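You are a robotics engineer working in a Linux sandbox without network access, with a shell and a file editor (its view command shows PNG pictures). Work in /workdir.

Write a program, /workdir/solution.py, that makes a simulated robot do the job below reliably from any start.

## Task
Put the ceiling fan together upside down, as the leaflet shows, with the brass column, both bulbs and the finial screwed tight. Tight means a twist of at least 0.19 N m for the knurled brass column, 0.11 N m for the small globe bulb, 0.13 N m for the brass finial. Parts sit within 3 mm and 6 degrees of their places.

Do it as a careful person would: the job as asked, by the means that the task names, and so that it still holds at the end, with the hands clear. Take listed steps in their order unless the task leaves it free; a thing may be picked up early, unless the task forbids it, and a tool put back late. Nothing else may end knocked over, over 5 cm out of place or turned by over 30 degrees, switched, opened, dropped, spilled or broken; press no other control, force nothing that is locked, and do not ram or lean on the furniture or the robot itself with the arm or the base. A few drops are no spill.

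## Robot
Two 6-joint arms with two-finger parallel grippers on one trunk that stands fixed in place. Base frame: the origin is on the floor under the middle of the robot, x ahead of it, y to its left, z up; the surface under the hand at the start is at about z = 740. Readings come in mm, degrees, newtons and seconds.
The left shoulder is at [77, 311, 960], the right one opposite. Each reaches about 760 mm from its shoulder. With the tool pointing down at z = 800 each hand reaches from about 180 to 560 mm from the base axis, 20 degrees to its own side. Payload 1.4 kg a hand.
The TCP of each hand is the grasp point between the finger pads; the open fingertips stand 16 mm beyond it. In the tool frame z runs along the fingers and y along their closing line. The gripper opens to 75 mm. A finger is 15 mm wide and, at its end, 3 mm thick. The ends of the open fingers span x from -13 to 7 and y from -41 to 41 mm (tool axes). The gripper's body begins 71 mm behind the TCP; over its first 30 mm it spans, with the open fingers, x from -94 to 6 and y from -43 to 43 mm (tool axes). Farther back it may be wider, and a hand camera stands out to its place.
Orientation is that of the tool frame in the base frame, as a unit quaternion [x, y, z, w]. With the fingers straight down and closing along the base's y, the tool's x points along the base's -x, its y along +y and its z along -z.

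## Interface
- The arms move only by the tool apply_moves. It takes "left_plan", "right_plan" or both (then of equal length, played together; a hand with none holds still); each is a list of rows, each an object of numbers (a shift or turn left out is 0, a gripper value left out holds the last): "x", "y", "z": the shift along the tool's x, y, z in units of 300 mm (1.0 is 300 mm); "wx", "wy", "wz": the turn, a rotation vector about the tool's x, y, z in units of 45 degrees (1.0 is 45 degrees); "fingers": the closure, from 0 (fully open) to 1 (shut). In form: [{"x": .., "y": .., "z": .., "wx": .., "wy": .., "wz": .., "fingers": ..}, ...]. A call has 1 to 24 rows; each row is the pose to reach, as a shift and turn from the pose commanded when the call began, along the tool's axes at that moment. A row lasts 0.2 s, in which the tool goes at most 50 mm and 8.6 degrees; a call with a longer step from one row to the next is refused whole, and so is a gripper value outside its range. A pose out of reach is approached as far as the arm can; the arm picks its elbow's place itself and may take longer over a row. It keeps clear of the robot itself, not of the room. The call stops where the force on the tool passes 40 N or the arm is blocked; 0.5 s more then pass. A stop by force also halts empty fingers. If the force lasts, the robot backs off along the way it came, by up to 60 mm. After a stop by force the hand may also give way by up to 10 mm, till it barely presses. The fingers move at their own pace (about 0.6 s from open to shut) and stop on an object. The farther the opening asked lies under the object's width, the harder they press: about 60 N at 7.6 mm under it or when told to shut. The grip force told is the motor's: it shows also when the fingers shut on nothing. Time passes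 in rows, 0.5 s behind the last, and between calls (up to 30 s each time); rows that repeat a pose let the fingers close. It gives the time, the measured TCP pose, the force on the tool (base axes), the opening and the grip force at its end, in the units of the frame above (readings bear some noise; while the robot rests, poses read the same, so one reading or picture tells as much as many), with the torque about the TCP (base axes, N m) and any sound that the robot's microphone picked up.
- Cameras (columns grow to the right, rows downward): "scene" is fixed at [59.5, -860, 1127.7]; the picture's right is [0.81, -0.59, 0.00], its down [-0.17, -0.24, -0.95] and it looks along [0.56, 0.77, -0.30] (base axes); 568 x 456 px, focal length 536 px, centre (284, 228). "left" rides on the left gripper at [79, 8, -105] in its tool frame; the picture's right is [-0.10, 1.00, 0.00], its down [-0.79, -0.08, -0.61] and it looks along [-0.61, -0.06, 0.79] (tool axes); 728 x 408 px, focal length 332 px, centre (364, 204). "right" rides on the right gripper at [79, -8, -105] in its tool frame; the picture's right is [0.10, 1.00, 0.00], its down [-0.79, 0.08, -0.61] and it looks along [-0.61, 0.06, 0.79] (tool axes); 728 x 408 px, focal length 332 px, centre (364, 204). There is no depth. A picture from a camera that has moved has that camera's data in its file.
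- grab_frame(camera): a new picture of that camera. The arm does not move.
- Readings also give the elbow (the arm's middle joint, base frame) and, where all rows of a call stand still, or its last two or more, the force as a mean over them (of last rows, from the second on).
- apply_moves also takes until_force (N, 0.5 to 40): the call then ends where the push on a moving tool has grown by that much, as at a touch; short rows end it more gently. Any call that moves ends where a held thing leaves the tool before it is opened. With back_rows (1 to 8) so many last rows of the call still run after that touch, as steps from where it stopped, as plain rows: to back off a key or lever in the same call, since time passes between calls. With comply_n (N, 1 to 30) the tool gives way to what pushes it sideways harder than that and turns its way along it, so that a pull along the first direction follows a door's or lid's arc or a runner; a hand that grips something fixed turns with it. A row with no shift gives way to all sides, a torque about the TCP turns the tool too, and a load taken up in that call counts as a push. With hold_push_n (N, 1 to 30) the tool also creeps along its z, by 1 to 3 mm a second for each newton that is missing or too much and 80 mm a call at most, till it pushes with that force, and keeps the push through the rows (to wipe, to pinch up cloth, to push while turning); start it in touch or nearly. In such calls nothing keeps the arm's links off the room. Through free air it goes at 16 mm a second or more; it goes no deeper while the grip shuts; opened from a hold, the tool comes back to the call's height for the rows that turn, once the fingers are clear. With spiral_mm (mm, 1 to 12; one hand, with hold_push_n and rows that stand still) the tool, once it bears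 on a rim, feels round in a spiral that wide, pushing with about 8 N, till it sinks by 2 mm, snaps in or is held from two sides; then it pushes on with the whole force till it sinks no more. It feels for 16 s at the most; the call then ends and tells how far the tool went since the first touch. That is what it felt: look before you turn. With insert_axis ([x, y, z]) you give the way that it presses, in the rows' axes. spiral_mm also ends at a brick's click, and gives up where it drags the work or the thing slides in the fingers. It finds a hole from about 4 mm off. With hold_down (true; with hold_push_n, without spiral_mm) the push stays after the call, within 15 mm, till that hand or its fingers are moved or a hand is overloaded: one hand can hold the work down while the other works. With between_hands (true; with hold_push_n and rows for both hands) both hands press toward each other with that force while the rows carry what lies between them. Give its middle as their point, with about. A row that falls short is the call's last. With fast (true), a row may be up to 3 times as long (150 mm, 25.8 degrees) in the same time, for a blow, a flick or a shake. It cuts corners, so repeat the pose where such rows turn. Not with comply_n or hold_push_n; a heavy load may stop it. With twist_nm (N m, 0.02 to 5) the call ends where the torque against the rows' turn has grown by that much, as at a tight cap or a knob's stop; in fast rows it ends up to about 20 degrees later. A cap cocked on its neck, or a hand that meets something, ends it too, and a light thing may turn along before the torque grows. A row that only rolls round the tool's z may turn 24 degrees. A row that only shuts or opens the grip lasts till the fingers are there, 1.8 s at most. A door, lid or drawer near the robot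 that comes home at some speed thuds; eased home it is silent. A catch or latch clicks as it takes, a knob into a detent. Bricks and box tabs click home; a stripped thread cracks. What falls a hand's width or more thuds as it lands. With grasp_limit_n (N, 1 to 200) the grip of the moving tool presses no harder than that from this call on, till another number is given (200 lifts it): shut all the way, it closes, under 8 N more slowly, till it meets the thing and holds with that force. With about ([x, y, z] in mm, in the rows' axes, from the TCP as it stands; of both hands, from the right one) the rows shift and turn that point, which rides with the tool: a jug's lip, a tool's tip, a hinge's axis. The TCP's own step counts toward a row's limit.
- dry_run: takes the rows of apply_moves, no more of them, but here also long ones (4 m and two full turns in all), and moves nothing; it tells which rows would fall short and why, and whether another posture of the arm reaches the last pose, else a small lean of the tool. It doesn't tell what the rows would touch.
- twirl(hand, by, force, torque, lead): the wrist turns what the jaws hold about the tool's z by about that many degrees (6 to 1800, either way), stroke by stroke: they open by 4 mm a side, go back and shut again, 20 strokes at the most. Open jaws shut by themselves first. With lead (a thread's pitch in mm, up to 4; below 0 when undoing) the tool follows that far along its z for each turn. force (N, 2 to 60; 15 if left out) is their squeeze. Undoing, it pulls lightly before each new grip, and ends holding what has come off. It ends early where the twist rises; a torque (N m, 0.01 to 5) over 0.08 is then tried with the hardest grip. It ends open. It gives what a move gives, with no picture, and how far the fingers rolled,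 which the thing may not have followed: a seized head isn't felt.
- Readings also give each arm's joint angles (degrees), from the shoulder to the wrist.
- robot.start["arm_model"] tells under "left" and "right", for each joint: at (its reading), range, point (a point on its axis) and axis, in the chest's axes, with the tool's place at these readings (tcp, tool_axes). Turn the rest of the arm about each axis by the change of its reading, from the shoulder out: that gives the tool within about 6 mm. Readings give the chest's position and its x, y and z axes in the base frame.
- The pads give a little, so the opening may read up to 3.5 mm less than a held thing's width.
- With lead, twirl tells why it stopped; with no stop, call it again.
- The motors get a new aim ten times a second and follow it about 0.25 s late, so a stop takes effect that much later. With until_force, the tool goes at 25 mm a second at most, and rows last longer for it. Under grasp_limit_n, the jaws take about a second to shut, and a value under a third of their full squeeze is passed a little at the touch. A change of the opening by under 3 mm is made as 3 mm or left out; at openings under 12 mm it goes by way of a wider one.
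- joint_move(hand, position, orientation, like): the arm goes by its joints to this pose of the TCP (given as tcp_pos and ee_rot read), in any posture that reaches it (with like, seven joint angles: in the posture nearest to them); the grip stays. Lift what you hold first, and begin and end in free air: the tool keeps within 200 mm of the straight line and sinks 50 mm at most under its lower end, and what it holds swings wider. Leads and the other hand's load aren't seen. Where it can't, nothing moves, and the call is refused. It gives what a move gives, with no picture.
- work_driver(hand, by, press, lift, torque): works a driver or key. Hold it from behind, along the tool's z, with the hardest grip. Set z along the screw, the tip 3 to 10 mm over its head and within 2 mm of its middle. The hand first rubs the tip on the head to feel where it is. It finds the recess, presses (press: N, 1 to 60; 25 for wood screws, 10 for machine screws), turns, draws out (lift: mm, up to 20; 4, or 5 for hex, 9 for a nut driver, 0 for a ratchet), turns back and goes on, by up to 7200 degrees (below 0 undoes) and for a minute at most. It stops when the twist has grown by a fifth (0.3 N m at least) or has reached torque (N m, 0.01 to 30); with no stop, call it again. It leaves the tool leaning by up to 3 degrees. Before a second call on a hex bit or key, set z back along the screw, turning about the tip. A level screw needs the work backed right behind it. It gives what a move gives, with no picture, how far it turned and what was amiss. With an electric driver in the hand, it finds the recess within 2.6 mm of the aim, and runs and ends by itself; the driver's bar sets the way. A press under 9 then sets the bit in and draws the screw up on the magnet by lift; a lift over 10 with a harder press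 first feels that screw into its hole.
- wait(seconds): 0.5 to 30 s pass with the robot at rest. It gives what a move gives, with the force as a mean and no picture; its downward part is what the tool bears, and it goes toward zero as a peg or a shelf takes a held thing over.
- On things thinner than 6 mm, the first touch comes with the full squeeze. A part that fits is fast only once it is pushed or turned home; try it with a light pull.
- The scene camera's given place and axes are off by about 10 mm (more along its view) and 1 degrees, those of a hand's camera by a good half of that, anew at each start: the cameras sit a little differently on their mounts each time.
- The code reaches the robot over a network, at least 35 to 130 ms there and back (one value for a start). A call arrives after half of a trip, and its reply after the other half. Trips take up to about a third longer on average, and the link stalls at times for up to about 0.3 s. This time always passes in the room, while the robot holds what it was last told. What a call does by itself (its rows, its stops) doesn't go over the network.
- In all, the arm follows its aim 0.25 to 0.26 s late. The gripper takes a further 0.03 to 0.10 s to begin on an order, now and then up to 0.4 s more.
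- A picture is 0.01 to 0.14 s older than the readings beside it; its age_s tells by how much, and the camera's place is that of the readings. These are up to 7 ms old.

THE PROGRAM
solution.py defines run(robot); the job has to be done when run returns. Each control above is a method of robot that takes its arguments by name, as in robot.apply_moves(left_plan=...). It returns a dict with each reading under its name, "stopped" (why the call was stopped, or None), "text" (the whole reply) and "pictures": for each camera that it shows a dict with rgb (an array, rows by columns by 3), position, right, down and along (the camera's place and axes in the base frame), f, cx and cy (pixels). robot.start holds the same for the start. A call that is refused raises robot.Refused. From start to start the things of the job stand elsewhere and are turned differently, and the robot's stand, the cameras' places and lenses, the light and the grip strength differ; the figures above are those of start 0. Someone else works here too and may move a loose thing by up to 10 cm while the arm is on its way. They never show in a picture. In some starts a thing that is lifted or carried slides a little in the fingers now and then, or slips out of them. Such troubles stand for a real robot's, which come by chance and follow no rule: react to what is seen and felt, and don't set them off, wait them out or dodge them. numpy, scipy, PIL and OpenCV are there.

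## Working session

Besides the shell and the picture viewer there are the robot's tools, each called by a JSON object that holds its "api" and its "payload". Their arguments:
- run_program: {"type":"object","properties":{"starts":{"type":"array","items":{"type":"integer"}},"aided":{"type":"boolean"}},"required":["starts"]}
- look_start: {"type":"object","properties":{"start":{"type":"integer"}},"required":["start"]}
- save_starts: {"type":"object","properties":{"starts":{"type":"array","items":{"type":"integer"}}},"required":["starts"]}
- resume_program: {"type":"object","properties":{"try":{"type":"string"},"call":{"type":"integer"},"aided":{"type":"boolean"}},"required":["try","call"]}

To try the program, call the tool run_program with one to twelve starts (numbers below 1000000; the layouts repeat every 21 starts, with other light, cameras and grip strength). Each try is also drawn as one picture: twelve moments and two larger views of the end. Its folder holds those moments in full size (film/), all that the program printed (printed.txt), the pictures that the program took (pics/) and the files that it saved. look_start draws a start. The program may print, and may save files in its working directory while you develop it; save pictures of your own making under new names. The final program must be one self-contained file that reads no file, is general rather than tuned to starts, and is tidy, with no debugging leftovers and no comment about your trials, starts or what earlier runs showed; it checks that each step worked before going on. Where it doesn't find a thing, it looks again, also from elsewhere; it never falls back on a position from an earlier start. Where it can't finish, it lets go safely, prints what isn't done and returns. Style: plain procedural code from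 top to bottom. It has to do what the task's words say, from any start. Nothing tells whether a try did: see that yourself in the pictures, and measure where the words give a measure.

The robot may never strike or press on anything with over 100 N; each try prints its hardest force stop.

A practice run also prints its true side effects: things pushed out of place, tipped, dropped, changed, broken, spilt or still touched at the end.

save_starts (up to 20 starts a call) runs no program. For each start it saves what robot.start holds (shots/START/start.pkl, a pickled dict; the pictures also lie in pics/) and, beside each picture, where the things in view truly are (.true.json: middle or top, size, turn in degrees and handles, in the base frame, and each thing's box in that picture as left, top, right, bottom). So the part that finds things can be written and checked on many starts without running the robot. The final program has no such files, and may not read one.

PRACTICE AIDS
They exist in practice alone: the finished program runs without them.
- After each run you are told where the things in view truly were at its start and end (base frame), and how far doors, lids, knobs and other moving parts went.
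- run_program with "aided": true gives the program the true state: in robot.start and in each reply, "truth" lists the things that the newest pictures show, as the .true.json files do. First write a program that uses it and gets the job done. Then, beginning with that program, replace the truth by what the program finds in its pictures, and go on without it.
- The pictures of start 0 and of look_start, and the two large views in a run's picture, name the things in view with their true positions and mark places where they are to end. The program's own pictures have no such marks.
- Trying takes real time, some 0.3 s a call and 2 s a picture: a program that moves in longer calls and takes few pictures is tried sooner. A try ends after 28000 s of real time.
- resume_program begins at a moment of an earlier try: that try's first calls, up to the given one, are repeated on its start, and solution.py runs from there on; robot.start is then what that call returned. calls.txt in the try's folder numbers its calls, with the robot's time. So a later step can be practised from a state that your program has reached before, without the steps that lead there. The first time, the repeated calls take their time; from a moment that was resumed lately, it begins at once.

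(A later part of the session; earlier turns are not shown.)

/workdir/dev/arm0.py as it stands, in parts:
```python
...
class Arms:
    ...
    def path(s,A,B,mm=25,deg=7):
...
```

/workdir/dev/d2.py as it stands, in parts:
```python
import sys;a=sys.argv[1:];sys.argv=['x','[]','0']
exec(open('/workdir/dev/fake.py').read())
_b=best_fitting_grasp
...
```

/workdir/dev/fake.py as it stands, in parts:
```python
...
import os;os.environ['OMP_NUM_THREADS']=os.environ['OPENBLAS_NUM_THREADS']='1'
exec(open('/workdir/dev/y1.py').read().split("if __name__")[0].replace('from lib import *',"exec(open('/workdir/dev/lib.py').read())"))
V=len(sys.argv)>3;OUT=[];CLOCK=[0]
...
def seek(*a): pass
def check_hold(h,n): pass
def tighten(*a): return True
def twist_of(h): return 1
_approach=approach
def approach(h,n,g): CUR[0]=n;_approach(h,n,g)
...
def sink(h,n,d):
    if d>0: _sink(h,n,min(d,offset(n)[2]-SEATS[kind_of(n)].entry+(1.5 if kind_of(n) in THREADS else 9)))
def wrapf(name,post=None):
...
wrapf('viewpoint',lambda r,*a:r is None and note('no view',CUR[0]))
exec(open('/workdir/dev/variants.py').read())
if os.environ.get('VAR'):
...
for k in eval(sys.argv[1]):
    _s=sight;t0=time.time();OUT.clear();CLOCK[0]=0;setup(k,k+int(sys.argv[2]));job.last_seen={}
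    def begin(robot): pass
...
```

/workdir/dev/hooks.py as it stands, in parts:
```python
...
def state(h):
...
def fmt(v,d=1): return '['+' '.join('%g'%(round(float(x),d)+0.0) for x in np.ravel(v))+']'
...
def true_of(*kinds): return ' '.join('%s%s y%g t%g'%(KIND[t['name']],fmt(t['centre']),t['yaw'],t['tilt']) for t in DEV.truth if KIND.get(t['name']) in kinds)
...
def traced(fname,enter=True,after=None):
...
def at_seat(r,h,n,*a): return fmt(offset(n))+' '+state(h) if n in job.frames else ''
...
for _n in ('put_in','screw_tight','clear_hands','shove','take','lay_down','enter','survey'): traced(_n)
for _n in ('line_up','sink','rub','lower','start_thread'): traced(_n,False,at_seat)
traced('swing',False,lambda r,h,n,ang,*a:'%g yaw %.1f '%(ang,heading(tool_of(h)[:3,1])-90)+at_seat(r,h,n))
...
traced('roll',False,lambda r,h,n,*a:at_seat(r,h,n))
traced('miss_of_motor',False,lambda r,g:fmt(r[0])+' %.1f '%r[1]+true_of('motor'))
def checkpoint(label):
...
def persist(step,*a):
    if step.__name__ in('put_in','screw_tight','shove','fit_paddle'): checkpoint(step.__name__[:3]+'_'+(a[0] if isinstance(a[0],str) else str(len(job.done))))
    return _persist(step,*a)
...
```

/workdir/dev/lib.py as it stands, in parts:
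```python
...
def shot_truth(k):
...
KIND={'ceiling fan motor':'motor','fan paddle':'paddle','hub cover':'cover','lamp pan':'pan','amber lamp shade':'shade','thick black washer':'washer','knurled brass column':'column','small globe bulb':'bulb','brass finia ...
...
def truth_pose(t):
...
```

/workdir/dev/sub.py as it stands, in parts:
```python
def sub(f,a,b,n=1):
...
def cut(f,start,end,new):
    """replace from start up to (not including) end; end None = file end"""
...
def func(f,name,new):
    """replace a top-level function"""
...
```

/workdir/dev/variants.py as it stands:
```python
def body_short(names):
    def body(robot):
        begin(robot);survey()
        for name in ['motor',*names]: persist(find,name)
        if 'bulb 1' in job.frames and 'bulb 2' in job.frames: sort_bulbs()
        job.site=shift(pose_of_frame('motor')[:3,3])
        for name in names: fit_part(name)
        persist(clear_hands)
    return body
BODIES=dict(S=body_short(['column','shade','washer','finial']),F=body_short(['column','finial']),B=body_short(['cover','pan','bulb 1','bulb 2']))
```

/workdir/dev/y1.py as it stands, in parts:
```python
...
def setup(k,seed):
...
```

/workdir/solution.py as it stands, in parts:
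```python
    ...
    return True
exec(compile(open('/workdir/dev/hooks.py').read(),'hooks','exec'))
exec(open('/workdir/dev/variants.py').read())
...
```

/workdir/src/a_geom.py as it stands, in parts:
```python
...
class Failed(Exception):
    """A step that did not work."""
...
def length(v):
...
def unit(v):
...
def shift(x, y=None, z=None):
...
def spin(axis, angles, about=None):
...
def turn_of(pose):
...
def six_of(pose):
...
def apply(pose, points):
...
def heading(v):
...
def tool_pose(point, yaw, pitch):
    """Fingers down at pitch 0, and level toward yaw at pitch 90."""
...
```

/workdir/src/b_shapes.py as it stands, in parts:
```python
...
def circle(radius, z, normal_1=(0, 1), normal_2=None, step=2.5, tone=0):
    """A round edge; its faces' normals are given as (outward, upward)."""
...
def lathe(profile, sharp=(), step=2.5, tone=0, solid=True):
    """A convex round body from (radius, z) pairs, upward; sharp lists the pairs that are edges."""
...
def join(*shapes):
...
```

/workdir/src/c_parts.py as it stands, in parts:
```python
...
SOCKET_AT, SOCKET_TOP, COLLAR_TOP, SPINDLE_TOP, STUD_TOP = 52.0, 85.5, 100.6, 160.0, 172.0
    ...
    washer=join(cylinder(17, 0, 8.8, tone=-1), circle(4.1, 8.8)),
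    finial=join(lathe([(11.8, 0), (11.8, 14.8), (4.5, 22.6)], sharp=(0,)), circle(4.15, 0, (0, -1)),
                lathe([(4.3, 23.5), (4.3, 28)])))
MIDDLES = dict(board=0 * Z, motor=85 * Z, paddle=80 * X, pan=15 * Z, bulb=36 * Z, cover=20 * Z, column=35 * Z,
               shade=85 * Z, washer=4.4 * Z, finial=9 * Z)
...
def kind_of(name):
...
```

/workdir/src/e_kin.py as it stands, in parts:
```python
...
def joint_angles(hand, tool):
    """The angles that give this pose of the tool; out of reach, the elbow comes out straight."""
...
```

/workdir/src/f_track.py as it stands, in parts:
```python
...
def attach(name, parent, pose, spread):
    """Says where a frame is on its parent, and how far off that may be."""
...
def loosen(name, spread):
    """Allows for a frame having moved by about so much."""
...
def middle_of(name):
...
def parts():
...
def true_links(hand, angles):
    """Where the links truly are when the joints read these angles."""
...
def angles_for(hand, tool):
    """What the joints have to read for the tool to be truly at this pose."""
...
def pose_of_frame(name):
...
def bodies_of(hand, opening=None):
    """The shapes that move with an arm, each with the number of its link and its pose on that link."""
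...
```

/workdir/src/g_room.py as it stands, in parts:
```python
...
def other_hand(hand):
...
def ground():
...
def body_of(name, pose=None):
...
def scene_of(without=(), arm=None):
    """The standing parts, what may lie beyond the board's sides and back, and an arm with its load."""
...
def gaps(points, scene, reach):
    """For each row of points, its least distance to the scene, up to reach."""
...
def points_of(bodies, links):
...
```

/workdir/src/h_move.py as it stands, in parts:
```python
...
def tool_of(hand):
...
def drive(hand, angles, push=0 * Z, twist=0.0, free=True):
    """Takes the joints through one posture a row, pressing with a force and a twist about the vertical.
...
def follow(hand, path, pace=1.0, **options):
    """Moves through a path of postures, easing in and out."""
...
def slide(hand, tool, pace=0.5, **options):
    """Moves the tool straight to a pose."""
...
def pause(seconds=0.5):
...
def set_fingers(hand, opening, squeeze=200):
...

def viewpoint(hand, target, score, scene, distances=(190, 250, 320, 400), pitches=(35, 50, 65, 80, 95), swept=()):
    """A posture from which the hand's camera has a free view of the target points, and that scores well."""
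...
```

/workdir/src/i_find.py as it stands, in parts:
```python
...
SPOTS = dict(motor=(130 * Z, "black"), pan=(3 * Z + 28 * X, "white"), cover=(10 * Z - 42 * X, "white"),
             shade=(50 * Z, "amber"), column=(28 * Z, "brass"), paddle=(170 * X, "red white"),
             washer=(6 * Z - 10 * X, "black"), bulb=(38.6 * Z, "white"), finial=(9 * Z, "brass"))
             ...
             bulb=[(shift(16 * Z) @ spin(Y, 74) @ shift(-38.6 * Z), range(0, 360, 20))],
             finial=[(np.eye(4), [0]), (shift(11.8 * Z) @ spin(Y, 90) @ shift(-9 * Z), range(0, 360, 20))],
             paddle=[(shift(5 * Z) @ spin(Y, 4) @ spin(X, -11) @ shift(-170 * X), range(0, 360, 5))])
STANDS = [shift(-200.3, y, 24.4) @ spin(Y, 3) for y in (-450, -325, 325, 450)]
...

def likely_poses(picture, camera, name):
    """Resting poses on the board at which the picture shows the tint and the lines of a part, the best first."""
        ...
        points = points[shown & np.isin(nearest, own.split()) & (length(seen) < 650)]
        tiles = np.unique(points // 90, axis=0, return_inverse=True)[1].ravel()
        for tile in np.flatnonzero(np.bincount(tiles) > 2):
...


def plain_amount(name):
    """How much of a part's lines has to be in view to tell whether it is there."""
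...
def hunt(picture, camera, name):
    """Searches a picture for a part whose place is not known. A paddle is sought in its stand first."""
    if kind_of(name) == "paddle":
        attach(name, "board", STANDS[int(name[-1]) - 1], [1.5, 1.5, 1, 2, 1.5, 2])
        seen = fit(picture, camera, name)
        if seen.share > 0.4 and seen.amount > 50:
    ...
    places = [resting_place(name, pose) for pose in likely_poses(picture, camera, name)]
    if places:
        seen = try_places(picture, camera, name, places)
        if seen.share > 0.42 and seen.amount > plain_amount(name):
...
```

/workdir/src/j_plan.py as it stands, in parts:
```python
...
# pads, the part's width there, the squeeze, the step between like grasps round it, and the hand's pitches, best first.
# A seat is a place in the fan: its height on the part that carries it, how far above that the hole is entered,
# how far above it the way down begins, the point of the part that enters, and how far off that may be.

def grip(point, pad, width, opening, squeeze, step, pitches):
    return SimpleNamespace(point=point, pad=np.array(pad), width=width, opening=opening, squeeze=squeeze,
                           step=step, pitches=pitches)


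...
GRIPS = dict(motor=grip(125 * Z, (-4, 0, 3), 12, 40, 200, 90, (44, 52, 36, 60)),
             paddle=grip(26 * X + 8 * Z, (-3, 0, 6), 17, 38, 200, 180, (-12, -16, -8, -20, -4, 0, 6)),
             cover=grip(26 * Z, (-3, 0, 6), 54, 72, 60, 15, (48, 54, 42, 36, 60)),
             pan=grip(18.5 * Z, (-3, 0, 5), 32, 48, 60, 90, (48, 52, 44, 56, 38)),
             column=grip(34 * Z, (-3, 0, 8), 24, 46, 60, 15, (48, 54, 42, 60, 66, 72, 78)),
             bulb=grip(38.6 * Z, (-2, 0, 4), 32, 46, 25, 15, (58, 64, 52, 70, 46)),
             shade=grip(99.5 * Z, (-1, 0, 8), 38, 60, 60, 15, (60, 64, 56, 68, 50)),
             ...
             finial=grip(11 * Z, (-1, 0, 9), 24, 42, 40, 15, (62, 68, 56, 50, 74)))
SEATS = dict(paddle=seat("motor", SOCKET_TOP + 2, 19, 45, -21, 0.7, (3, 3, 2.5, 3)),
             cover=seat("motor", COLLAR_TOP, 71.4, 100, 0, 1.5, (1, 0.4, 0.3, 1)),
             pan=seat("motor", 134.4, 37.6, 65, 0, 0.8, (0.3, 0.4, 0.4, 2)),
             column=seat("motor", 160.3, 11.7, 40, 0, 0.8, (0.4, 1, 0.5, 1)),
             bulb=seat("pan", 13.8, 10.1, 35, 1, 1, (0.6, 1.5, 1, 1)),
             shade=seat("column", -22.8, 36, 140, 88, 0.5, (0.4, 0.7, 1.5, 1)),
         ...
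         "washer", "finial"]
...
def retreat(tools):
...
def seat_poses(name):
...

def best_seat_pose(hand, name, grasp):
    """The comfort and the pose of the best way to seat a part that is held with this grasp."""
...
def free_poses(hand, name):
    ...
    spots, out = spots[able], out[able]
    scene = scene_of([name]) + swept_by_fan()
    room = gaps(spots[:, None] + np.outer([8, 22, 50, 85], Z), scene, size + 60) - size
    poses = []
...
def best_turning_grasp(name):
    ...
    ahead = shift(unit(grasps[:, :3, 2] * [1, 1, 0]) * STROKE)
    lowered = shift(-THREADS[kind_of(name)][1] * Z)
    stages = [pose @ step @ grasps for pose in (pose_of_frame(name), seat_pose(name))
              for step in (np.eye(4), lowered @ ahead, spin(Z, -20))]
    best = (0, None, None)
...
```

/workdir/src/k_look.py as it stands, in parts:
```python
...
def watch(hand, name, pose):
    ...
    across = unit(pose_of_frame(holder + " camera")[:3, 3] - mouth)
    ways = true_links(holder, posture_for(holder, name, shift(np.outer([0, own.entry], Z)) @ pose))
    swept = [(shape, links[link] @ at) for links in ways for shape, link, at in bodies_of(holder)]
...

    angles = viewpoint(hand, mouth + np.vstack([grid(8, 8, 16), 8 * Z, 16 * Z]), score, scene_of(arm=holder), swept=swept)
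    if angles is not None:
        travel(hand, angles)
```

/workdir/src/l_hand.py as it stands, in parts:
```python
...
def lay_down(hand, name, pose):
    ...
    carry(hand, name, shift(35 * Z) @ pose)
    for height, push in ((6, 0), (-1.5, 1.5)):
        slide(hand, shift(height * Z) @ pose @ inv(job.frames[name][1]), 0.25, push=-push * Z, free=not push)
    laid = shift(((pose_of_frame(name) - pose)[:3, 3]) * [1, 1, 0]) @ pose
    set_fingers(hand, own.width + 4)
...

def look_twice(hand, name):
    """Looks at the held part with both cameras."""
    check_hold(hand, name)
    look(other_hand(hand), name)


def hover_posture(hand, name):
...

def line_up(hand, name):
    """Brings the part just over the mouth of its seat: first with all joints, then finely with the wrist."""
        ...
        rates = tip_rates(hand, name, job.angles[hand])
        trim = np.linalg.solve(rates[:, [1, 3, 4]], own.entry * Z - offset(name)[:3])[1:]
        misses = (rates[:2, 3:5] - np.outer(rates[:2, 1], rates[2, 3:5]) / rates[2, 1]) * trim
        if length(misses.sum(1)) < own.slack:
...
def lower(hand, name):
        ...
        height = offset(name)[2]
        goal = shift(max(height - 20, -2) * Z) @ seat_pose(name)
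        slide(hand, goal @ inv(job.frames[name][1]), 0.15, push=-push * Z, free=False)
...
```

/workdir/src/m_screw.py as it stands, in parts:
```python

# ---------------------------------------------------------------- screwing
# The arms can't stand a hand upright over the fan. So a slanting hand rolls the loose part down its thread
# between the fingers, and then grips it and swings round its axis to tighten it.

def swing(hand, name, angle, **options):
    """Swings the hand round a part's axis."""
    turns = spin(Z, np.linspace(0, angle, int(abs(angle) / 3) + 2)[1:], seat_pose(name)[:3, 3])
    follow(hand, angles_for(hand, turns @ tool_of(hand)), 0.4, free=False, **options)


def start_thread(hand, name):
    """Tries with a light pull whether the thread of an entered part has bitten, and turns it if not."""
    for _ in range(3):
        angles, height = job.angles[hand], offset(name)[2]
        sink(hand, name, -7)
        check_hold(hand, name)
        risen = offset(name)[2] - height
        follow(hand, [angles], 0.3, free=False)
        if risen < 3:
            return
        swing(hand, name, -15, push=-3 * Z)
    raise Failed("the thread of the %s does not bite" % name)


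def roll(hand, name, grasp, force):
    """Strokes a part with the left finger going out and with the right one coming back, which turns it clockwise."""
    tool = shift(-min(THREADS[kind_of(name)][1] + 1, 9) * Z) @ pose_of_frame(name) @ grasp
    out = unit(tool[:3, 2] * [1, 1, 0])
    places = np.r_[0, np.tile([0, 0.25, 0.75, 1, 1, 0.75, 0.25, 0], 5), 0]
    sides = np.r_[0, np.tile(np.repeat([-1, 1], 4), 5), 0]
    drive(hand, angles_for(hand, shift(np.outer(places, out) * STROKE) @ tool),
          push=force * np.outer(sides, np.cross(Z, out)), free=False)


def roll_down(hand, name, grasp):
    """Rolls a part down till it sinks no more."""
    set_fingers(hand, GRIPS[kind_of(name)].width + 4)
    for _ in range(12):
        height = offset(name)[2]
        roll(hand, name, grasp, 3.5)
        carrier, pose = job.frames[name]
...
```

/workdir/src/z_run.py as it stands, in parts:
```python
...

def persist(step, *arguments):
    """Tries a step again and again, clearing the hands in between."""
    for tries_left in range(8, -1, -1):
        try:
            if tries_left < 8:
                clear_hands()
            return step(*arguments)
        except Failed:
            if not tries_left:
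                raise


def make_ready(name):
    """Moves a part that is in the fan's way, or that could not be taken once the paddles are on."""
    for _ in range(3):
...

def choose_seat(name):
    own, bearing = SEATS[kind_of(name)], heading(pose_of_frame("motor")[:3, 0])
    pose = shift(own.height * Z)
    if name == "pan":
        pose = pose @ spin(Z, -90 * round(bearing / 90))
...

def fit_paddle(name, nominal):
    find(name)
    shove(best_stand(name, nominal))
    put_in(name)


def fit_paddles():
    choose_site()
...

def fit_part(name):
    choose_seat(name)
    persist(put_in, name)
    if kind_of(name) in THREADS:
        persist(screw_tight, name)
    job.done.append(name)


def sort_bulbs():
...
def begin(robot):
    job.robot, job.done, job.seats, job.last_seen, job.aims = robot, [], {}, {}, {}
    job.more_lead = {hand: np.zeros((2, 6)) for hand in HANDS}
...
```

```bash
cd /workdir/dev; cp -r ../src ../old/src_1645; cat > /tmp/e1.py <<'E'
import sys; sys.path.insert(0,'/workdir/dev')
from sub import *
cut('c_parts.py','    finial=join(lathe([(11.8','MIDDLES =','''    finial=join(lathe([(12, 0), (12, 14), (8.5, 19.7), (3.9, 22.3)], sharp=(0,), step=2), circle(4.15, 0, (0, -1)),
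                lathe([(3.9, 22.6), (4.6, 25.9), (0.5, 29.6)], step=2)))
''')
sub('i_find.py','shift(11.8 * Z)','shift(12 * Z)')
sub('i_find.py','''def likely_poses(''','''def unclaimed(name, spots):
    """Which spots on the board may be a paddle's own: those of no other one, and at first only on its stand's side."""
    free = (spots[:, 1] * STANDS[int(name[-1]) - 1][1, 3] > 0) | (name in job.last_seen)
    for other, stand in zip(ORDER, STANDS):
        pose = inv(pose_of_frame("board")) @ pose_of_frame(other) if other in job.frames else stand
        free &= (other == name) | (length((spots - apply(pose, SPOTS["paddle"][0]))[:, :2]) > 50)
    return free


def likely_poses(''')
sub('i_find.py','''        tiles = np.unique(''','''        points = points[unclaimed(name, points)] if kind_of(name) == "paddle" else points
        tiles = np.unique(''')
sub('i_find.py','''    if places:
        seen = try''','''    if name in job.seats and name in job.last_seen:
        carrier, pose = job.seats[name]
        if length((job.last_seen[name] - apply(pose_of_frame(carrier) @ pose, middle_of(name)))[:2]) < 25:
            places.append((carrier, shift(2 * Z) @ pose, SEATS[kind_of(name)].play + [0, 0, 3, 0, 0, 0]))
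    if places:
        seen = try''')
sub('i_find.py','''A paddle is sought in its stand first."""''','''A paddle is sought in its stand first.

    A part that was lost over its seat may also be in it.
    """''')
cut('j_plan.py','# A seat is a place','def grip(','''# A seat is a place in the fan: its height on the part that carries it, how far above that the hole is entered,
# how deep the part then sinks freely, how far above it the way down begins, the point of the part that enters,
# how far off that may be, and the play of the seated part.
# A thread has its tight twist, the squeeze for that, how far below the grip it is rolled and how far that sinks it.

''')
func('j_plan.py','seat','''
def seat(carrier, height, entry, depth, above, tip, slack, play):
    return SimpleNamespace(carrier=carrier, height=height, entry=entry, depth=depth, above=above, tip=tip * Z,
                           slack=slack, play=np.repeat(play, [2, 1, 2, 1]))


def thread(tight, squeeze, below, advance):
    return SimpleNamespace(tight=tight, squeeze=squeeze, below=below, advance=advance)
''')
cut('j_plan.py','SEATS = dict(','ORDER =','''SEATS = dict(paddle=seat("motor", SOCKET_TOP + 0.8, 20.2, 20, 45, -21, 0.7, (2, 3, 2.5, 3)),
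             cover=seat("motor", COLLAR_TOP, 71.4, 71, 100, 0, 1.5, (1, 0.4, 0.3, 1)),
             pan=seat("motor", 134.4, 37.6, 37, 65, 0, 0.8, (0.3, 0.4, 0.4, 2)),
             column=seat("motor", 160.3, 11.7, 2.2, 40, 0, 0.8, (0.4, 1, 0.5, 1)),
             bulb=seat("pan", 11.2, 13.2, 6.6, 38, 1, 1, (0.6, 1.5, 1, 1)),
             shade=seat("column", -22.8, 36, 36, 140, 88, 0.5, (0.4, 0.7, 1.5, 1)),
             washer=seat("column", 81.3, 19.6, 19, 45, 0, 0.7, (0.8, 0.7, 1, 1)),
             finial=seat("column", 90.2, 10.7, 4, 35, 0, 0.8, (0.4, 1, 1, 1)))
THREADS = dict(column=thread(0.19, 200, 9, 1.1), bulb=thread(0.11, 45, 8, 1.8), finial=thread(0.13, 200, 1, 0.7))
''')
sub('j_plan.py','bulb=grip(38.6 * Z, (-2, 0, 4), 32, 46, 25,','bulb=grip(38.6 * Z, (-2, 0, 4), 32, 46, 40,')
sub('j_plan.py','''SITE = ''','''SWING = 22.0                            # how far a hand swings round a part that it grips and turns
SITE = ''')
func('j_plan.py','best_seat_pose','''
def seating_stages(name, poses):
    """The poses that a part passes through on its way into a seat, from the last to the first."""
    own = SEATS[kind_of(name)]
    steps = shift(np.outer([own.entry - own.depth, own.entry, own.above + 10], Z))
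    steps = [steps[0] @ spin(Z, -SWING), *steps] if kind_of(name) in THREADS else steps
    return np.array([poses @ step for step in steps])


def best_seat_pose(hand, name, grasp):
    """The comfort and the pose of the best way to seat a part that is held with this grasp."""
    poses = seat_poses(name)
    wrist = np.abs(joint_angles(hand, poses @ grasp)[:, 4:]).sum(1)
    scores = comfort_at_fan(hand, name, seating_stages(name, poses) @ grasp) * (1 - wrist / 400)
    return scores.max(), poses[scores.argmax()]
''')
sub('j_plan.py','shift(-THREADS[kind_of(name)][1] * Z)','shift(-THREADS[kind_of(name)].below * Z)')
sub('j_plan.py','spin(Z, -20))]','spin(Z, -SWING))]')
sub('j_plan.py','scene = scene_of([name]) + swept_by_fan()\n    room','scene = scene_of([name]) + swept_by_fan() + job.shunned\n    room')
sub('k_look.py','np.outer([0, own.entry], Z)) @ pose))','np.outer([0, own.entry], Z)) @ pose))')
sub('k_look.py','shift(np.outer([0, own.entry], Z)) @ pose))','seating_stages(name, pose)[:-1]))')
sub('k_look.py','''scene_of(arm=holder), swept=swept)''','''scene_of(arm=holder),
                       distances=(165, 190, 250, 320, 400), pitches=(35, 50, 65, 80, 95), swept=swept)''')
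sub('h_move.py','distances=(190, 250, 320, 400), pitches=(35, 50, 65, 80, 95), swept=()','distances, pitches, swept=()')
sub('l_hand.py','''    for height, push in ((6, 0), (-1.5, 1.5)):
        slide(hand, shift(height * Z) @ pose @ inv(job.frames[name][1]), 0.25, push=-push * Z, free=not push)
''','''    slide(hand, shift(6 * Z) @ pose @ inv(job.frames[name][1]), 0.25)
    if apply(pose_of_frame(name) - pose, own.point)[2] > 15:
        job.shunned.append(body_of(name, pose))
        raise Failed("something lies where the %s was to go" % name)
    slide(hand, shift(-1.5 * Z) @ pose @ inv(job.frames[name][1]), 0.25, push=-1.5 * Z, free=False)
''')
func('l_hand.py','look_twice','''
def look_twice(hand, name):
    """Looks at the held part with the hand's own camera, and then from the side with the other one."""
    look(hand, name)
    check_hold(hand, name, other_hand(hand))
''')
sub('l_hand.py','def line_up(hand, name):','def line_up(hand, name, farther):')
sub('l_hand.py','''        trim = np.linalg.solve(rates[:, [1, 3, 4]], own.entry * Z - offset(name)[:3])[1:]
''','''        aim = own.entry * Z + farther * unit(-rates[:, 3] * [1, 1, 0])
        trim = np.linalg.solve(rates[:, [1, 3, 4]], aim - offset(name)[:3])[1:]
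''')
func('l_hand.py','enter','''
def enter(hand, name, pose):
    """Gets the held part into the mouth of its seat. After misses, it aims a little farther and nearer."""
    own = SEATS[kind_of(name)]
    for farther in (0, 0, 1.5, -1.5, 0, 3, -3):
        line_up(hand, name, farther)
        for _ in range(2):
            sink(hand, name, offset(name)[2] - own.entry + 7)
            if not own.entry - min(own.depth, 5) < offset(name)[2] < own.entry - 2:
                break
        if offset(name)[2] > own.entry - min(own.depth / 2, 3.5):
            rub(hand, name)
        look_twice(hand, name)
        entered = offset(name)[2] < own.entry - min(own.depth - 2.7, 3.5) and length(offset(name)[:2]) < 2 + 2 * own.slack
        if entered and (kind_of(name) not in THREADS or bites(hand, name)):
            return
        slide(hand, shift((own.entry + 14 - offset(name)[2]) * Z) @ tool_of(hand), 0.3, free=False)
        swing(hand, name, turn_of(pose @ inv(seat_pose(name)))[2])
    raise Failed("the %s won't go in" % name)
''')
sub('l_hand.py','max(height - 20, -2)','max(height - 20, -4)')
func('l_hand.py','let_go','''
def make_sure(hand, name):
    """Looks whether a part is still in its seat."""
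    for _ in range(2):
        seen = look(hand, name)
        if seen.share > 0.25 or seen.amount < plain_amount(name):
            return
        loosen(name, SEATS[kind_of(name)].play + [0, 0, 3, 0, 0, 0])
    forget(name)
    raise Failed("the %s has not stayed in its seat" % name)


def let_go(hand, name):
    """Opens the fingers from a part that the fan now bears, and takes the hand away."""
    carrier = job.seats[name][0]
    height = max(offset(name)[2], 0) if kind_of(name) in THREADS else 0
    pose = shift(height * Z) @ inv(pose_of_frame(carrier)) @ seat_pose(name)
    set_fingers(hand, GRIPS[kind_of(name)].width + 12)
    attach(name, carrier, pose, SEATS[kind_of(name)].play)
    look(other_hand(hand), name)
    look(hand, name)
    leave(hand)
    look(other_hand(hand), name)
    make_sure(hand, name)
''')
open('/workdir/src/m_screw.py','w').write('''

# ---------------------------------------------------------------- screwing
# The arms can't stand a hand upright over the fan. So a slanting hand rolls the loose part down its thread
# between the fingers, and then grips it and swings round its axis to tighten it.

MARGIN = 0.12       # N m more than tight, as the joints' friction shows in the twist that is read


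def swing(hand, name, angle, **options):
    """Swings the hand round a part's axis."""
    if abs(angle) > 3:
        turns = spin(Z, np.linspace(0, angle, int(abs(angle) / 3) + 2)[1:], seat_pose(name)[:3, 3])
        follow(hand, angles_for(hand, turns @ tool_of(hand)), 0.4, free=False, **options)


def bites(hand, name):
    """Turns an entered part into its thread, and tries with a light pull whether that holds it."""
    swing(hand, name, -SWING, push=-3 * Z)
    follow(hand, [job.angles[hand]], free=False)
    tool, height = tool_of(hand), offset(name)[2]
    slide(hand, shift(10 * Z) @ tool, 0.2, push=Z, free=False)
    look_twice(hand, name)
    if offset(name)[2] > height + 5:
        return False
    slide(hand, tool, 0.3, free=False)
    look_twice(hand, name)
    return True


def roll(hand, name, grasp):
    """Strokes a part with the left finger going out and with the right one coming back, which turns it clockwise."""
    tool = shift(-THREADS[kind_of(name)].below * Z) @ pose_of_frame(name) @ grasp
    out = unit(tool[:3, 2] * [1, 1, 0])
    places = np.r_[0, np.tile([0, 0.25, 0.75, 1, 1, 0.75, 0.25, 0], 5), 0]
    sides = np.r_[0, np.tile(np.repeat([-1, 1], 4), 5), 0]
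    drive(hand, angles_for(hand, shift(np.outer(places, out) * STROKE) @ tool),
          push=3.5 * np.outer(sides, np.cross(Z, out)), free=False)


def roll_down(hand, name, grasp):
    """Rolls a part down till it is home or sinks no more."""
    advance, heights = THREADS[kind_of(name)].advance, [np.inf, offset(name)[2]]
    set_fingers(hand, GRIPS[kind_of(name)].width + 4)
    for _ in range(16):
        roll(hand, name, grasp)
        carrier, pose = job.frames[name]
        job.frames[name] = (carrier, shift(-np.clip(heights[-1], 0, advance) * Z) @ pose)
        loosen(name, [0, 0, 0.7 * advance, 0, 0, 0])
        make_sure(hand, name)
        heights.append(offset(name)[2])
        if not 0.3 < heights[-1] < heights[-3] - 0.5 * advance:
            return


def twist_of(hand, axis):
    """The twist with which the hand is turning clockwise about an upright axis through this point."""
    lever = (tool_of(hand)[:3, 3] - axis) / 1000
    return job.reply[hand + "_torque"][2] + np.cross(lever, job.reply[hand + "_contact_force"])[2]


def tighten(hand, name, wanted):
    """Grips a part hard and swings it round, step by step, till it bears the wanted twist. Returns the twist reached."""
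    close_on(hand, name, THREADS[kind_of(name)].squeeze)
    tool, axis, angle, twist = tool_of(hand), seat_pose(name)[:3, 3], 0.0, 0.0
    while angle < SWING and twist < wanted:
        angles = np.linspace(angle, min(angle + np.clip(30 * (wanted - twist), 3, 8), SWING), 3)[1:]
        drive(hand, angles_for(hand, spin(Z, -angles, axis) @ tool), twist=-max(twist, 0), free=False)
        angle, twist = angles[-1], twist_of(hand, axis)
        if twist > wanted:
            pause()
            twist = (twist + twist_of(hand, axis)) / 2
    set_fingers(hand, GRIPS[kind_of(name)].width + 12)
    return twist


def screw_tight(name):
    """Screws a part down till it bears more than the tight twist. Much more than that would turn the whole fan."""
    hand, grasp = best_turning_grasp(name)
    approach(hand, name, grasp)
    tight, margin, twist = THREADS[kind_of(name)].tight, MARGIN, 0.0
    for _ in range(20):
        if twist < 0.11:
            roll_down(hand, name, grasp)
        slide(hand, pose_of_frame(name) @ grasp, 0.3)
        twist = tighten(hand, name, tight + margin)
        loosen("motor", [0.5, 0.5, 0, 0, 0, 1])
        slide(hand, pose_of_frame(name) @ grasp, 0.3)
        make_sure(hand, name)
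        if twist >= tight + margin and offset(name)[2] < 3:
            return leave(hand)
        if twist > tight + 0.05:
            margin = max(margin - 0.02, 0.06)
    raise Failed("the %s does not get tight" % name)
''')
func('z_run.py','persist','''
def persist(step, *arguments):
    """Tries a step again and again, clearing the hands in between, till the same thing has gone wrong too often."""
    troubles = []
    while True:
        try:
            if troubles:
                clear_hands()
            return step(*arguments)
        except Failed as trouble:
            troubles.append(str(trouble))
            if troubles.count(str(trouble)) > 4 or len(troubles) > 14:
                raise
''')
func('z_run.py','put_in','''
def is_seated(name):
    """Whether a part is down in its seat, or on its thread."""
    return (name in job.frames and job.frames[name][0] == job.seats[name][0]
            and (kind_of(name) in THREADS or offset(name)[2] < 2.3))


def put_in(name):
    """Takes a part, if need be by way of a handier spot, and seats it in the fan."""
    score, hand, grasp = best_fitting_grasp(name)
    if score < 0.02:
        move_aside(name)
        score, hand, grasp = best_fitting_grasp(name)
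    if hand is None:
        raise Failed("no hand can bring the %s to its seat" % name)
    take(hand, name, grasp)
    score, pose = best_seat_pose(hand, name, inv(job.frames[name][1]))
    if not score:
        raise Failed("the %s sits badly in the hand" % name)
    carry(hand, name, shift(SEATS[kind_of(name)].above * Z) @ pose)
    watch(other_hand(hand), name, pose)
    check_hold(hand, name, other_hand(hand))
    enter(hand, name, pose)
    if kind_of(name) not in THREADS:
        lower(hand, name)
    let_go(hand, name)
    if not is_seated(name):
        raise Failed("the %s sits too high" % name)
''')
func('z_run.py','fit_paddle','''
def fit_paddle(name, nominal):
    find(name)
    if not is_seated(name):
        shove(best_stand(name, nominal))
        put_in(name)
''')
func('z_run.py','fit_part','''
def fit_part(name):
    find(name)
    if not is_seated(name):
        put_in(name)
    if kind_of(name) in THREADS:
        screw_tight(name)
''')
sub('z_run.py','''            fit_part(name)
''','''            choose_seat(name)
            persist(fit_part, name)
            job.done.append(name)
''')
sub('z_run.py','job.robot, job.done, job.seats, job.last_seen, job.aims = robot, [], {}, {}, {}','job.robot, job.done, job.shunned, job.seats, job.last_seen, job.aims = robot, [], [], {}, {}, {}')
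E
python /tmp/e1.py; sed -n 1,56p y1.py
```

```text
"""kinematic dry run of the plan on a layout"""
from lib import *
def setup(k,seed):
    s=pickle.load(open(f'/workdir/shots/{k}/start.pkl','rb'));begin_tracking(s);T=shot_truth(k);dice=np.random.default_rng(seed)
    job.errors['left'][:6]=dice.normal(size=6)*ARM_SPREAD[:6];job.errors['right'][:6]=dice.normal(size=6)*ARM_SPREAD[:6]
    P=sorted(T['fan paddle'],key=lambda t:t['centre'][1]);p=truth_pose(P[1]);B=shift(*p[:2,3],FELT)@spin(Z,P[1]['yaw'])@shift(200.3,325,0)
    attach('board','world',B,[1]*6);put=lambda n,T:attach(n,'board',inv(B)@T,[1]*6)
    for i,t in enumerate(P): put('paddle %d'%(i+1),truth_pose(t) if t['tilt']<5 else truth_pose(dict(t,tilt=4))@spin(X,-11))
    L={0:[-188.2,591.8,14.7,-10.4,5.6,-34.2],4:[-174,564.5,14.9,-21.4,3.9,-6.5],20:[-204,569.4,14.3,-11.4,4.9,-26.3]}
    if k in L: attach('paddle 4','board',nudge(np.array(L[k])),[1]*6)
    for n,v in T.items():
        kd=KIND.get(n)
        for i,t in enumerate(v):
            if kd in('motor','cover','pan','shade','column','washer'): put(kd,truth_pose(dict(t,tilt=0)))
            if kd in('bulb','finial'): put(kd+(' %d'%(i+1) if kd=='bulb' else ''),shift(*t['centre'][:2],FELT)@spin(Z,{719:126,729:-100,787:-126,723:121}.get(int(t['centre'][0]),dice.uniform(0,360)))@shift(11 if kd=='bulb' else -5,0,0)@RESTS[kd][0][0])
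    job.done=[];job.seats={}
    for h in HANDS: job.angles[h]=angles_for(h,tool_pose([300,SHOULDERS[h][1]*1.1,1020],0,15))
    return put
def pitch_of(T): return angle_between(T[:3,2],-Z)*(1 if T[2,0]<0 else -1)
if __name__=='__main__':
  for k in eval(sys.argv[1]):
    put=setup(k,k+int(sys.argv[2]));t0=time.time();choose_site();o=['%d site %s'%(k,six_of(job.site)[[0,1,5]].round().astype(int))]
    def stage(n,why):
        level(n);G,m=moving_grasps(n);s,h,g,p=best_move(n,HANDS,G,[m*grasp_comfort(h,n,pose_of_frame(n),G) for h in HANDS])
        if h is None: o.append('%s:no'%n);return
        if why!='way' and later_comfort(n,p)<.12: o.append('%s:later'%n);return
        o.append('%s:%s %s%.2f p%d->%s%s %.2f'%(n,why,h[0],s,pitch_of(pose_of_frame(n)@g),p[:2,3].round().astype(int),'^' if p[2,2]>.99 else '',later_comfort(n,p)));put(n,p)
    def tidy(way_only):
        for n in ORDER[4:]:
            level(n)
            if gap_of(n,pose_of_frame(n),swept_by_fan(),10)<6: stage(n,'way')
            elif not way_only and later_comfort(n,pose_of_frame(n))<.12: stage(n,'%.2f'%later_comfort(n,pose_of_frame(n)))
    def shove(goal):
        for i in range(4):
            d=six_of(inv(goal)@pose_of_frame('motor'))
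            if length(d[:2])<6 and abs(d[5])<4: return
            h,g,T=best_shove(goal)
            if h is None: o.append('SHOVE FAILS');put('motor',goal);return
            put('motor',T)
    def fit_(n,carrier,pose):
        job.seats[n]=(carrier,pose);level(n);s,h,g=best_fitting_grasp(n)
        if h is None: o.append('%s FAILS'%n)
        elif s<.5 and (s<.25 or kind_of(n) not in('paddle','bulb')): o.append('%s %s%.2f p%d'%(n,h[0],s,pitch_of(g)))
        attach(n,carrier,pose,[1]*6);job.done.append(n)
    def paddle(n,head):
        a=45+90*round((head-heading(pose_of_frame('motor')[:3,0])-45)/90);fit_(n,'motor',spin(Z,a)@shift(SOCKET_AT,0,SOCKET_TOP))
    tidy(False);base=job.site@spin(Z,90*round((heading(pose_of_frame('motor')[:3,0])-51)/90)+51)
    shove(base);paddle('paddle 2',-84);tidy(False);shove(base@spin(Z,90));tidy(False);paddle('paddle 1',-84);shove(base@spin(Z,78));paddle('paddle 4',84);tidy(False);shove(base@spin(Z,114));paddle('paddle 3',-150)
    for n in ORDER[4:]:
        S=SEATS[kind_of(n)];pose=shift(0,0,S.height)
        if n=='pan': pose=pose@spin(Z,-90*round(heading(pose_of_frame('motor')[:3,0])/90))
        if kind_of(n)=='bulb': pose=pose@shift(0,LAMP_AT*(1 if n=='bulb 1' else -1),0)
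        fit_(n,S.carrier,pose)
        if kind_of(n) in('column','bulb','finial') and len(sys.argv)>3:
            g=GRIPS[kind_of(n)];o.append(str([[5*len(stroke_of(h,n,tool_pose(g.point,-np.arange(0,360,5),p)@shift(-g.pad))) for p in (45,55,65,75)] for h in HANDS]))
    print(' | '.join(o).replace('paddle ','P').replace('bulb ','B').replace(':0.00',':'),'%.0fs'%(time.time()-t0),flush=True)
```

```bash
cd /workdir/dev; cat > /tmp/e2.py <<'E'
import sys; sys.path.insert(0,'/workdir/dev')
from sub import *
sub('m_screw.py','def tighten(hand, name, wanted):','def tighten(hand, name, wanted, before):')
sub('m_screw.py','''        angles = np.linspace(angle, min(angle + np.clip(30 * (wanted - twist), 3, 8), SWING), 3)[1:]
''','''        step = np.clip(30 * (wanted - max(twist, before)), 3, 8)
        angles = np.linspace(angle, min(angle + step, SWING), 3)[1:]
''')
sub('m_screw.py','tight + margin)\n','tight + margin, twist)\n')
sub('m_screw.py','''        if twist >= tight + margin and offset(name)[2] < 3:
            return leave(hand)
''','''        if twist >= tight + margin:
            leave(hand)
            make_sure(hand, name)
            if offset(name)[2] > 4:
                raise Failed("the %s binds before it is home" % name)
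            return
''')
f='/workdir/dev/fake.py'
sub(f,'def check_hold(h,n): pass\ndef tighten(*a): return True\ndef twist_of(h): return 1\n','''def check_hold(*a): pass
def tighten(h,n,w,b):
    set_fingers(h,0);swing(h,n,-SWING);set_fingers(h,GRIPS[kind_of(n)].width+12);return 1
def bites(h,n): swing(h,n,-SWING);return True
''')
sub(f,"(1.5 if kind_of(n) in THREADS else 9)","min(SEATS[kind_of(n)].depth,9)")
sub(f,"job.last_seen={}","job.last_seen={};job.shunned=[]")
sub('/workdir/dev/variants.py',"        for name in names: fit_part(name)\n","        for name in names: choose_seat(name);persist(fit_part,name);job.done.append(name)\n")
sub('/workdir/dev/variants.py',"BODIES=dict(","""def body_paddles(robot):
    begin(robot);persist(survey)
    for name in NAMES: persist(find,name)
    sort_bulbs();fit_paddles();persist(clear_hands)
BODIES=dict(E=body_short(ORDER[4:]),P=body_paddles,""")
h='/workdir/dev/hooks.py'
sub(h,"('line_up','sink','rub','lower','start_thread')","('line_up','sink','rub','lower')")
sub(h,"traced('miss_of_motor'","""traced('bites',False,lambda r,h,n:str(r)+' '+at_seat(r,h,n))
traced('make_sure',False,lambda r,h,n:fmt(offset(n))+' '+true_of(kind_of(n)))
traced('twist_of',False,lambda r,h,a:'%.3f yaw %.1f '%(r,heading(tool_of(h)[:3,1])-90)+state(h))
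traced('tighten',False,lambda r,h,n,w,b:'%.3f of %.2f'%(r,w))
traced('miss_of_motor'""")
sub(h,"('put_in','screw_tight','shove','fit_paddle'): checkpoint","('fit_part','shove','fit_paddle'): checkpoint")
E
python /tmp/e2.py; grep -n "seats={}" y1.py | head; timeout 500 python fake.py "[0]" 0 v 2>&1 | tail -50
```

```text
16:    job.done=[];job.seats={}
   47 column->[456 432]^
   80 bulb 1->[ 364 -232]
  104 bulb 2->[ 364 -375]
  132 washer->[501 417]^
  159 finial->[396 392]^
  159 paddle 2 stand [-12 -12   0]
  181 paddle 2 r0.40
  220 paddle 1 stand [-12 -12   0]
  272 paddle 1 r0.32
  309 paddle 3 stand [0 0 0]
  331 paddle 3 l0.40
  366 paddle 4 stand [0 0 0]
  391 paddle 4 -0.00
  391 FAILED move_aside the paddle 4 is out of reach
  395 paddle 4 stand [0 0 0]
  395 paddle 4 -0.00
  395 FAILED move_aside the paddle 4 is out of reach
  395 paddle 4 stand [0 0 0]
  395 paddle 4 -0.00
  395 FAILED move_aside the paddle 4 is out of reach
  395 paddle 4 stand [0 0 0]
  395 paddle 4 -0.00
  395 FAILED move_aside the paddle 4 is out of reach
  395 paddle 4 stand [0 0 0]
  395 paddle 4 -0.00
  395 FAILED move_aside the paddle 4 is out of reach
Stopped, as the paddle 4 is out of reach. Not done: paddle 4, cover, pan, column, bulb 1, bulb 2, shade, washer, finial.
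0 robot 395 s, cpu 17 s: 
```

```bash
cd /workdir/dev; cat > p4.py <<'E'
exec(open('/workdir/dev/y1.py').read().split("if __name__")[0])
for k in (0,4,20):
  for seed in (0,1,2):
    setup(k,seed);job.last_seen={};job.shunned=[]
    n='paddle 4';pose=pose_of_frame(n);print(k,six_of(pose).round(0),'board',six_of(pose_of_frame('board')).round(0)) if not seed else 0
    own=GRIPS['paddle'];o=[]
    for yaw in (0,180):
        for pitch in (-20,-12,-4,6,14):
            g=tool_pose(own.point,yaw,pitch)@shift(-own.pad);t=pose@g
            st=shift(np.multiply.outer(LIFTS,retreat(t)))@t;a=angles_for('left',st)
            lw=np.minimum(a-LOWEST,HIGHEST-a).min(0)
            o.append('y%d p%d J%d %.0f c%.2f'%(yaw,pitch,lw.argmin()+1,lw.min(),grasp_comfort('left',n,pose,g[None])[0]))
    print('  ',' | '.join(o))
for k in range(21):
    T=shot_truth(k);print(k,[(t['centre'],t['yaw'],t['tilt']) for t in T['fan paddle'] if t['tilt']!=3 or abs(t['yaw'])>8],[(t['centre'],t['yaw']) for t in T['tan felt board']][:1], len(T['fan paddle']))
E
python p4.py
```

```text
0 [396. 592. 764. -10.   6. -34.] board [584.   0. 749.   0.   0.   0.]
   y0 p-20 J4 -17 c0.00 | y0 p-12 J4 -14 c0.00 | y0 p-4 J4 -12 c0.00 | y0 p6 J4 3 c0.00 | y0 p14 J4 9 c0.00 | y180 p-20 J4 17 c0.00 | y180 p-12 J4 14 c0.00 | y180 p-4 J4 9 c0.00 | y180 p6 J4 2 c0.00 | y180 p14 J4 -6 c0.00
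   y0 p-20 J4 -21 c0.00 | y0 p-12 J4 -19 c0.00 | y0 p-4 J4 -17 c0.00 | y0 p6 J4 -2 c0.00 | y0 p14 J4 4 c0.00 | y180 p-20 J4 13 c0.00 | y180 p-12 J4 9 c0.00 | y180 p-4 J4 5 c0.00 | y180 p6 J4 -2 c0.00 | y180 p14 J4 -10 c0.00
   y0 p-20 J4 -24 c0.00 | y0 p-12 J4 -22 c0.00 | y0 p-4 J4 -20 c0.00 | y0 p6 J4 -5 c0.00 | y0 p14 J4 1 c0.00 | y180 p-20 J4 9 c0.00 | y180 p-12 J4 6 c0.00 | y180 p-4 J4 1 c0.00 | y180 p6 J4 -6 c0.00 | y180 p14 J4 -14 c0.00
4 [410. 514. 764. -21.   4.  -6.] board [584. -50. 749.   0.   0.   0.]
   y0 p-20 J4 -25 c0.00 | y0 p-12 J4 -21 c0.00 | y0 p-4 J4 -17 c0.00 | y0 p6 J4 0 c0.00 | y0 p14 J4 15 c0.00 | y180 p-20 J6 -15 c0.00 | y180 p-12 J6 -15 c0.00 | y180 p-4 J6 -15 c0.00 | y180 p6 J6 -16 c0.00 | y180 p14 J4 -21 c0.00
   y0 p-20 J4 -29 c0.00 | y0 p-12 J4 -25 c0.00 | y0 p-4 J4 -21 c0.00 | y0 p6 J4 -4 c0.00 | y0 p14 J4 11 c0.00 | y180 p-20 J6 -15 c0.00 | y180 p-12 J6 -15 c0.00 | y180 p-4 J6 -15 c0.00 | y180 p6 J6 -16 c0.00 | y180 p14 J4 -25 c0.00
   y0 p-20 J4 -33 c0.00 | y0 p-12 J4 -29 c0.00 | y0 p-4 J4 -24 c0.00 | y0 p6 J4 -8 c0.00 | y0 p14 J4 8 c0.00 | y180 p-20 J6 -17 c0.00 | y180 p-12 J6 -16 c0.00 | y180 p-4 J6 -17 c0.00 | y180 p6 J6 -18 c0.00 | y180 p14 J4 -28 c0.00
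20 [342. 561. 763. -11.   5. -27.] board [536. -11. 749.   0.   0.  -1.]
   y0 p-20 J4 -2 c0.00 | y0 p-12 J4 6 c0.24 | y0 p-4 J4 12 c0.58 | y0 p6 J4 19 c0.67 | y0 p14 J4 23 c0.59 | y180 p-20 J6 17 c0.00 | y180 p-12 J6 15 c0.00 | y180 p-4 J6 12 c0.00 | y180 p6 J6 8 c0.09 | y180 p14 J6 4 c0.17
   y0 p-20 J4 -6 c0.00 | y0 p-12 J4 1 c0.02 | y0 p-4 J4 8 c0.35 | y0 p6 J4 14 c0.67 | y0 p14 J4 19 c0.59 | y180 p-20 J6 17 c0.00 | y180 p-12 J6 15 c0.00 | y180 p-4 J6 12 c0.00 | y180 p6 J6 8 c0.09 | y180 p14 J6 4 c0.16
   y0 p-20 J4 -9 c0.00 | y0 p-12 J4 -2 c0.00 | y0 p-4 J4 4 c0.17 | y0 p6 J4 11 c0.56 | y0 p14 J4 15 c0.59 | y180 p-20 J6 16 c0.00 | y180 p-12 J6 13 c0.00 | y180 p-4 J6 10 c0.00 | y180 p6 J6 6 c0.07 | y180 p14 J4 2 c0.05
0 [([498.0, 521.0, 754.0], -35.0, 11)] [([585.0, 0.0, 756.0], -90.0)] 4
1 [] [([583.0, -44.0, 756.0], -90.0)] 4
2 [] [([585.0, -50.0, 756.0], -90.0)] 4Traceback (most recent call last):
  File "/workdir/dev/p4.py", line 15, in <module>
    T=shot_truth(k);print(k,[(t['centre'],t['yaw'],t['tilt']) for t in T['fan paddle'] if t['tilt']!=3 or abs(t['yaw'])>8],[(t['centre'],t['yaw']) for t in T['tan felt board']][:1], len(T['fan paddle']))
                                                                                                                                                            ~^^^^^^^^^^^^^^^^^^
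KeyError: 'tan felt board'
```

```bash
cd /workdir/dev; cat > p4.py <<'E'
exec(open('/workdir/dev/y1.py').read().split("if __name__")[0])
for k in (0,4,20):
    setup(k,0);job.last_seen={};job.shunned=[]
    n='paddle 4';pose=pose_of_frame(n);own=GRIPS['paddle']
    for yaw,pitch in ((0,14),(0,22),(180,-12),(180,-4)):
        g=tool_pose(own.point,yaw,pitch)@shift(-own.pad);t=pose@g
        a=angles_for('left',t);pts=points_of(bodies_of('left',38)[1:5],true_links('left',a[None]))
        sc=dict(felt=ground()[:1],table=ground()[1:],own=[body_of(n)],walls=scene_of([n])[-3:],**{m:[body_of(m)] for m in parts() if m!=n})
        print(k,yaw,pitch,a.round(0),{m:round(float(gaps(pts,s,20)[0]),1) for m,s in sc.items() if gaps(pts,s,20)[0]<20})
for k in range(40):
    T=shot_truth(k);o=[(t['centre'],t['yaw'],t['tilt']) for t in T['fan paddle'] if t['tilt']!=3 or abs(t['yaw'])>8]
    if o or len(T['fan paddle'])!=4: print(k,o, len(T['fan paddle']))
E
python p4.py
```

```text
0 0 14 [38. 62. 55. 69. 15. 72.] {'table': 15.5, 'own': 10.3, 'walls': -4.0}
0 0 22 [41. 60. 61. 64. 23. 74.] {'table': 14.7, 'own': 10.2, 'walls': -8.0}
0 180 -12 [ 47.  59.  65.  64.  12. -99.] {'table': 16.1, 'own': 10.3, 'walls': -13.0}
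0 180 -4 [  44.   60.   61.   68.    5. -102.] {'table': 16.8, 'own': 10.3, 'walls': -6.4}
4 0 14 [35. 60. 63. 63. 24. 40.] {'table': 12.5, 'own': 10.3, 'walls': -3.3}
4 0 22 [37. 54. 75. 51. 30. 39.] {'table': 11.8, 'own': 10.2, 'walls': 4.0}
4 180 -12 [  42.   50.   86.   54.   22. -133.] {'table': 13.1, 'own': 10.3, 'walls': -21.1}
4 180 -4 [  40.   54.   76.   64.   17. -133.] {'table': 13.7, 'own': 10.3, 'walls': -20.1}
20 0 14 [41. 48. 83. 55. 16. 67.] {'felt': 17.3, 'table': 14.9, 'own': 10.3, 'walls': 10.9}
20 0 22 [44. 46. 87. 51. 24. 69.] {'felt': 17.9, 'table': 14.1, 'own': 10.2, 'walls': 5.7}
20 180 -12 [  50.   46.   91.   52.   13. -103.] {'felt': 16.9, 'table': 15.5, 'own': 10.3, 'walls': -13.8}
20 180 -4 [  47.   47.   88.   56.    6. -106.] {'felt': 16.7, 'table': 16.2, 'own': 10.3, 'walls': -7.7}
0 [([498.0, 521.0, 754.0], -35.0, 11)] 4
4 [([533.0, 498.0, 753.0], -7.0, 22)] 4
20 [([446.0, 503.0, 754.0], -28.0, 11)] 4
21 [([498.0, 521.0, 754.0], -35.0, 11)] 4
25 [([533.0, 498.0, 753.0], -7.0, 22)] 4
```

```bash
cd /workdir/dev; cat > p5.py <<'E'
from lib import *
for k in range(21):
    T=shot_truth(k);P=sorted(T['fan paddle'],key=lambda t:t['centre'][1]);p=truth_pose(P[1]);B=shift(*p[:2,3],FELT)@spin(Z,P[1]['yaw'])@shift(200.3,325,0)
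    print(k,B[:2,3].round(0),[(n[:14],apply(inv(B),np.array(t['centre']))[:2].round().astype(int).tolist(),[int(s) for s in t['size']]) for n,v in T.items() if n not in KIND for t in v])
E
python p5.py | cut -c1-330; python show.py 014_start21 "-3,-4" 1 2 >/dev/null; cp ../v/m.png ../v/a.png; python show.py 014_start25 "-3,-4" 1 2; python - <<'E'
import cv2,numpy as np
a=cv2.imread('/workdir/v/a.png');b=cv2.imread('/workdir/v/m.png');cv2.imwrite('/workdir/v/m.png',np.vstack([a,b]))
E
```

```text
0 [584.   0.] []
1 [581. -44.] []
2 [584. -50.] []
3 [587. -44.] []
4 [584. -50.] []
5 [580. -46.] []
6 [534.   0.] []
7 [584. -50.] []
8 [536. -14.] []
9 [584. -50.] []
10 [582. -36.] []
11 [584. -50.] []
12 [533.   1.] []
13 [584. -50.] []
14 [584. -50.] []
15 [534.   0.] []
16 [584. -50.] []
17 [534.   0.] []
18 [584. -50.] []
19 [584. -50.] []
20 [536. -11.] []Traceback (most recent call last):
  File "/workdir/dev/show.py", line 16, in <module>
    L=looks(sys.argv[1]);ims=[];a=sys.argv[3:];s=float(a[0]) if a else .7;crop=eval(a[2]) if len(a)>2 else None
  File "/workdir/dev/show.py", line 5, in looks
    f=open('/workdir/runs/%s/looks.pkl'%run,'rb');o={}
FileNotFoundError: [Errno 2] No such file or directory: '/workdir/runs/014_start21/looks.pkl'
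Traceback (most recent call last):
  File "/workdir/dev/show.py", line 16, in <module>
    L=looks(sys.argv[1]);ims=[];a=sys.argv[3:];s=float(a[0]) if a else .7;crop=eval(a[2]) if len(a)>2 else None
  File "/workdir/dev/show.py", line 5, in looks
    f=open('/workdir/runs/%s/looks.pkl'%run,'rb');o={}
FileNotFoundError: [Errno 2] No such file or directory: '/workdir/runs/014_start25/looks.pkl'
```

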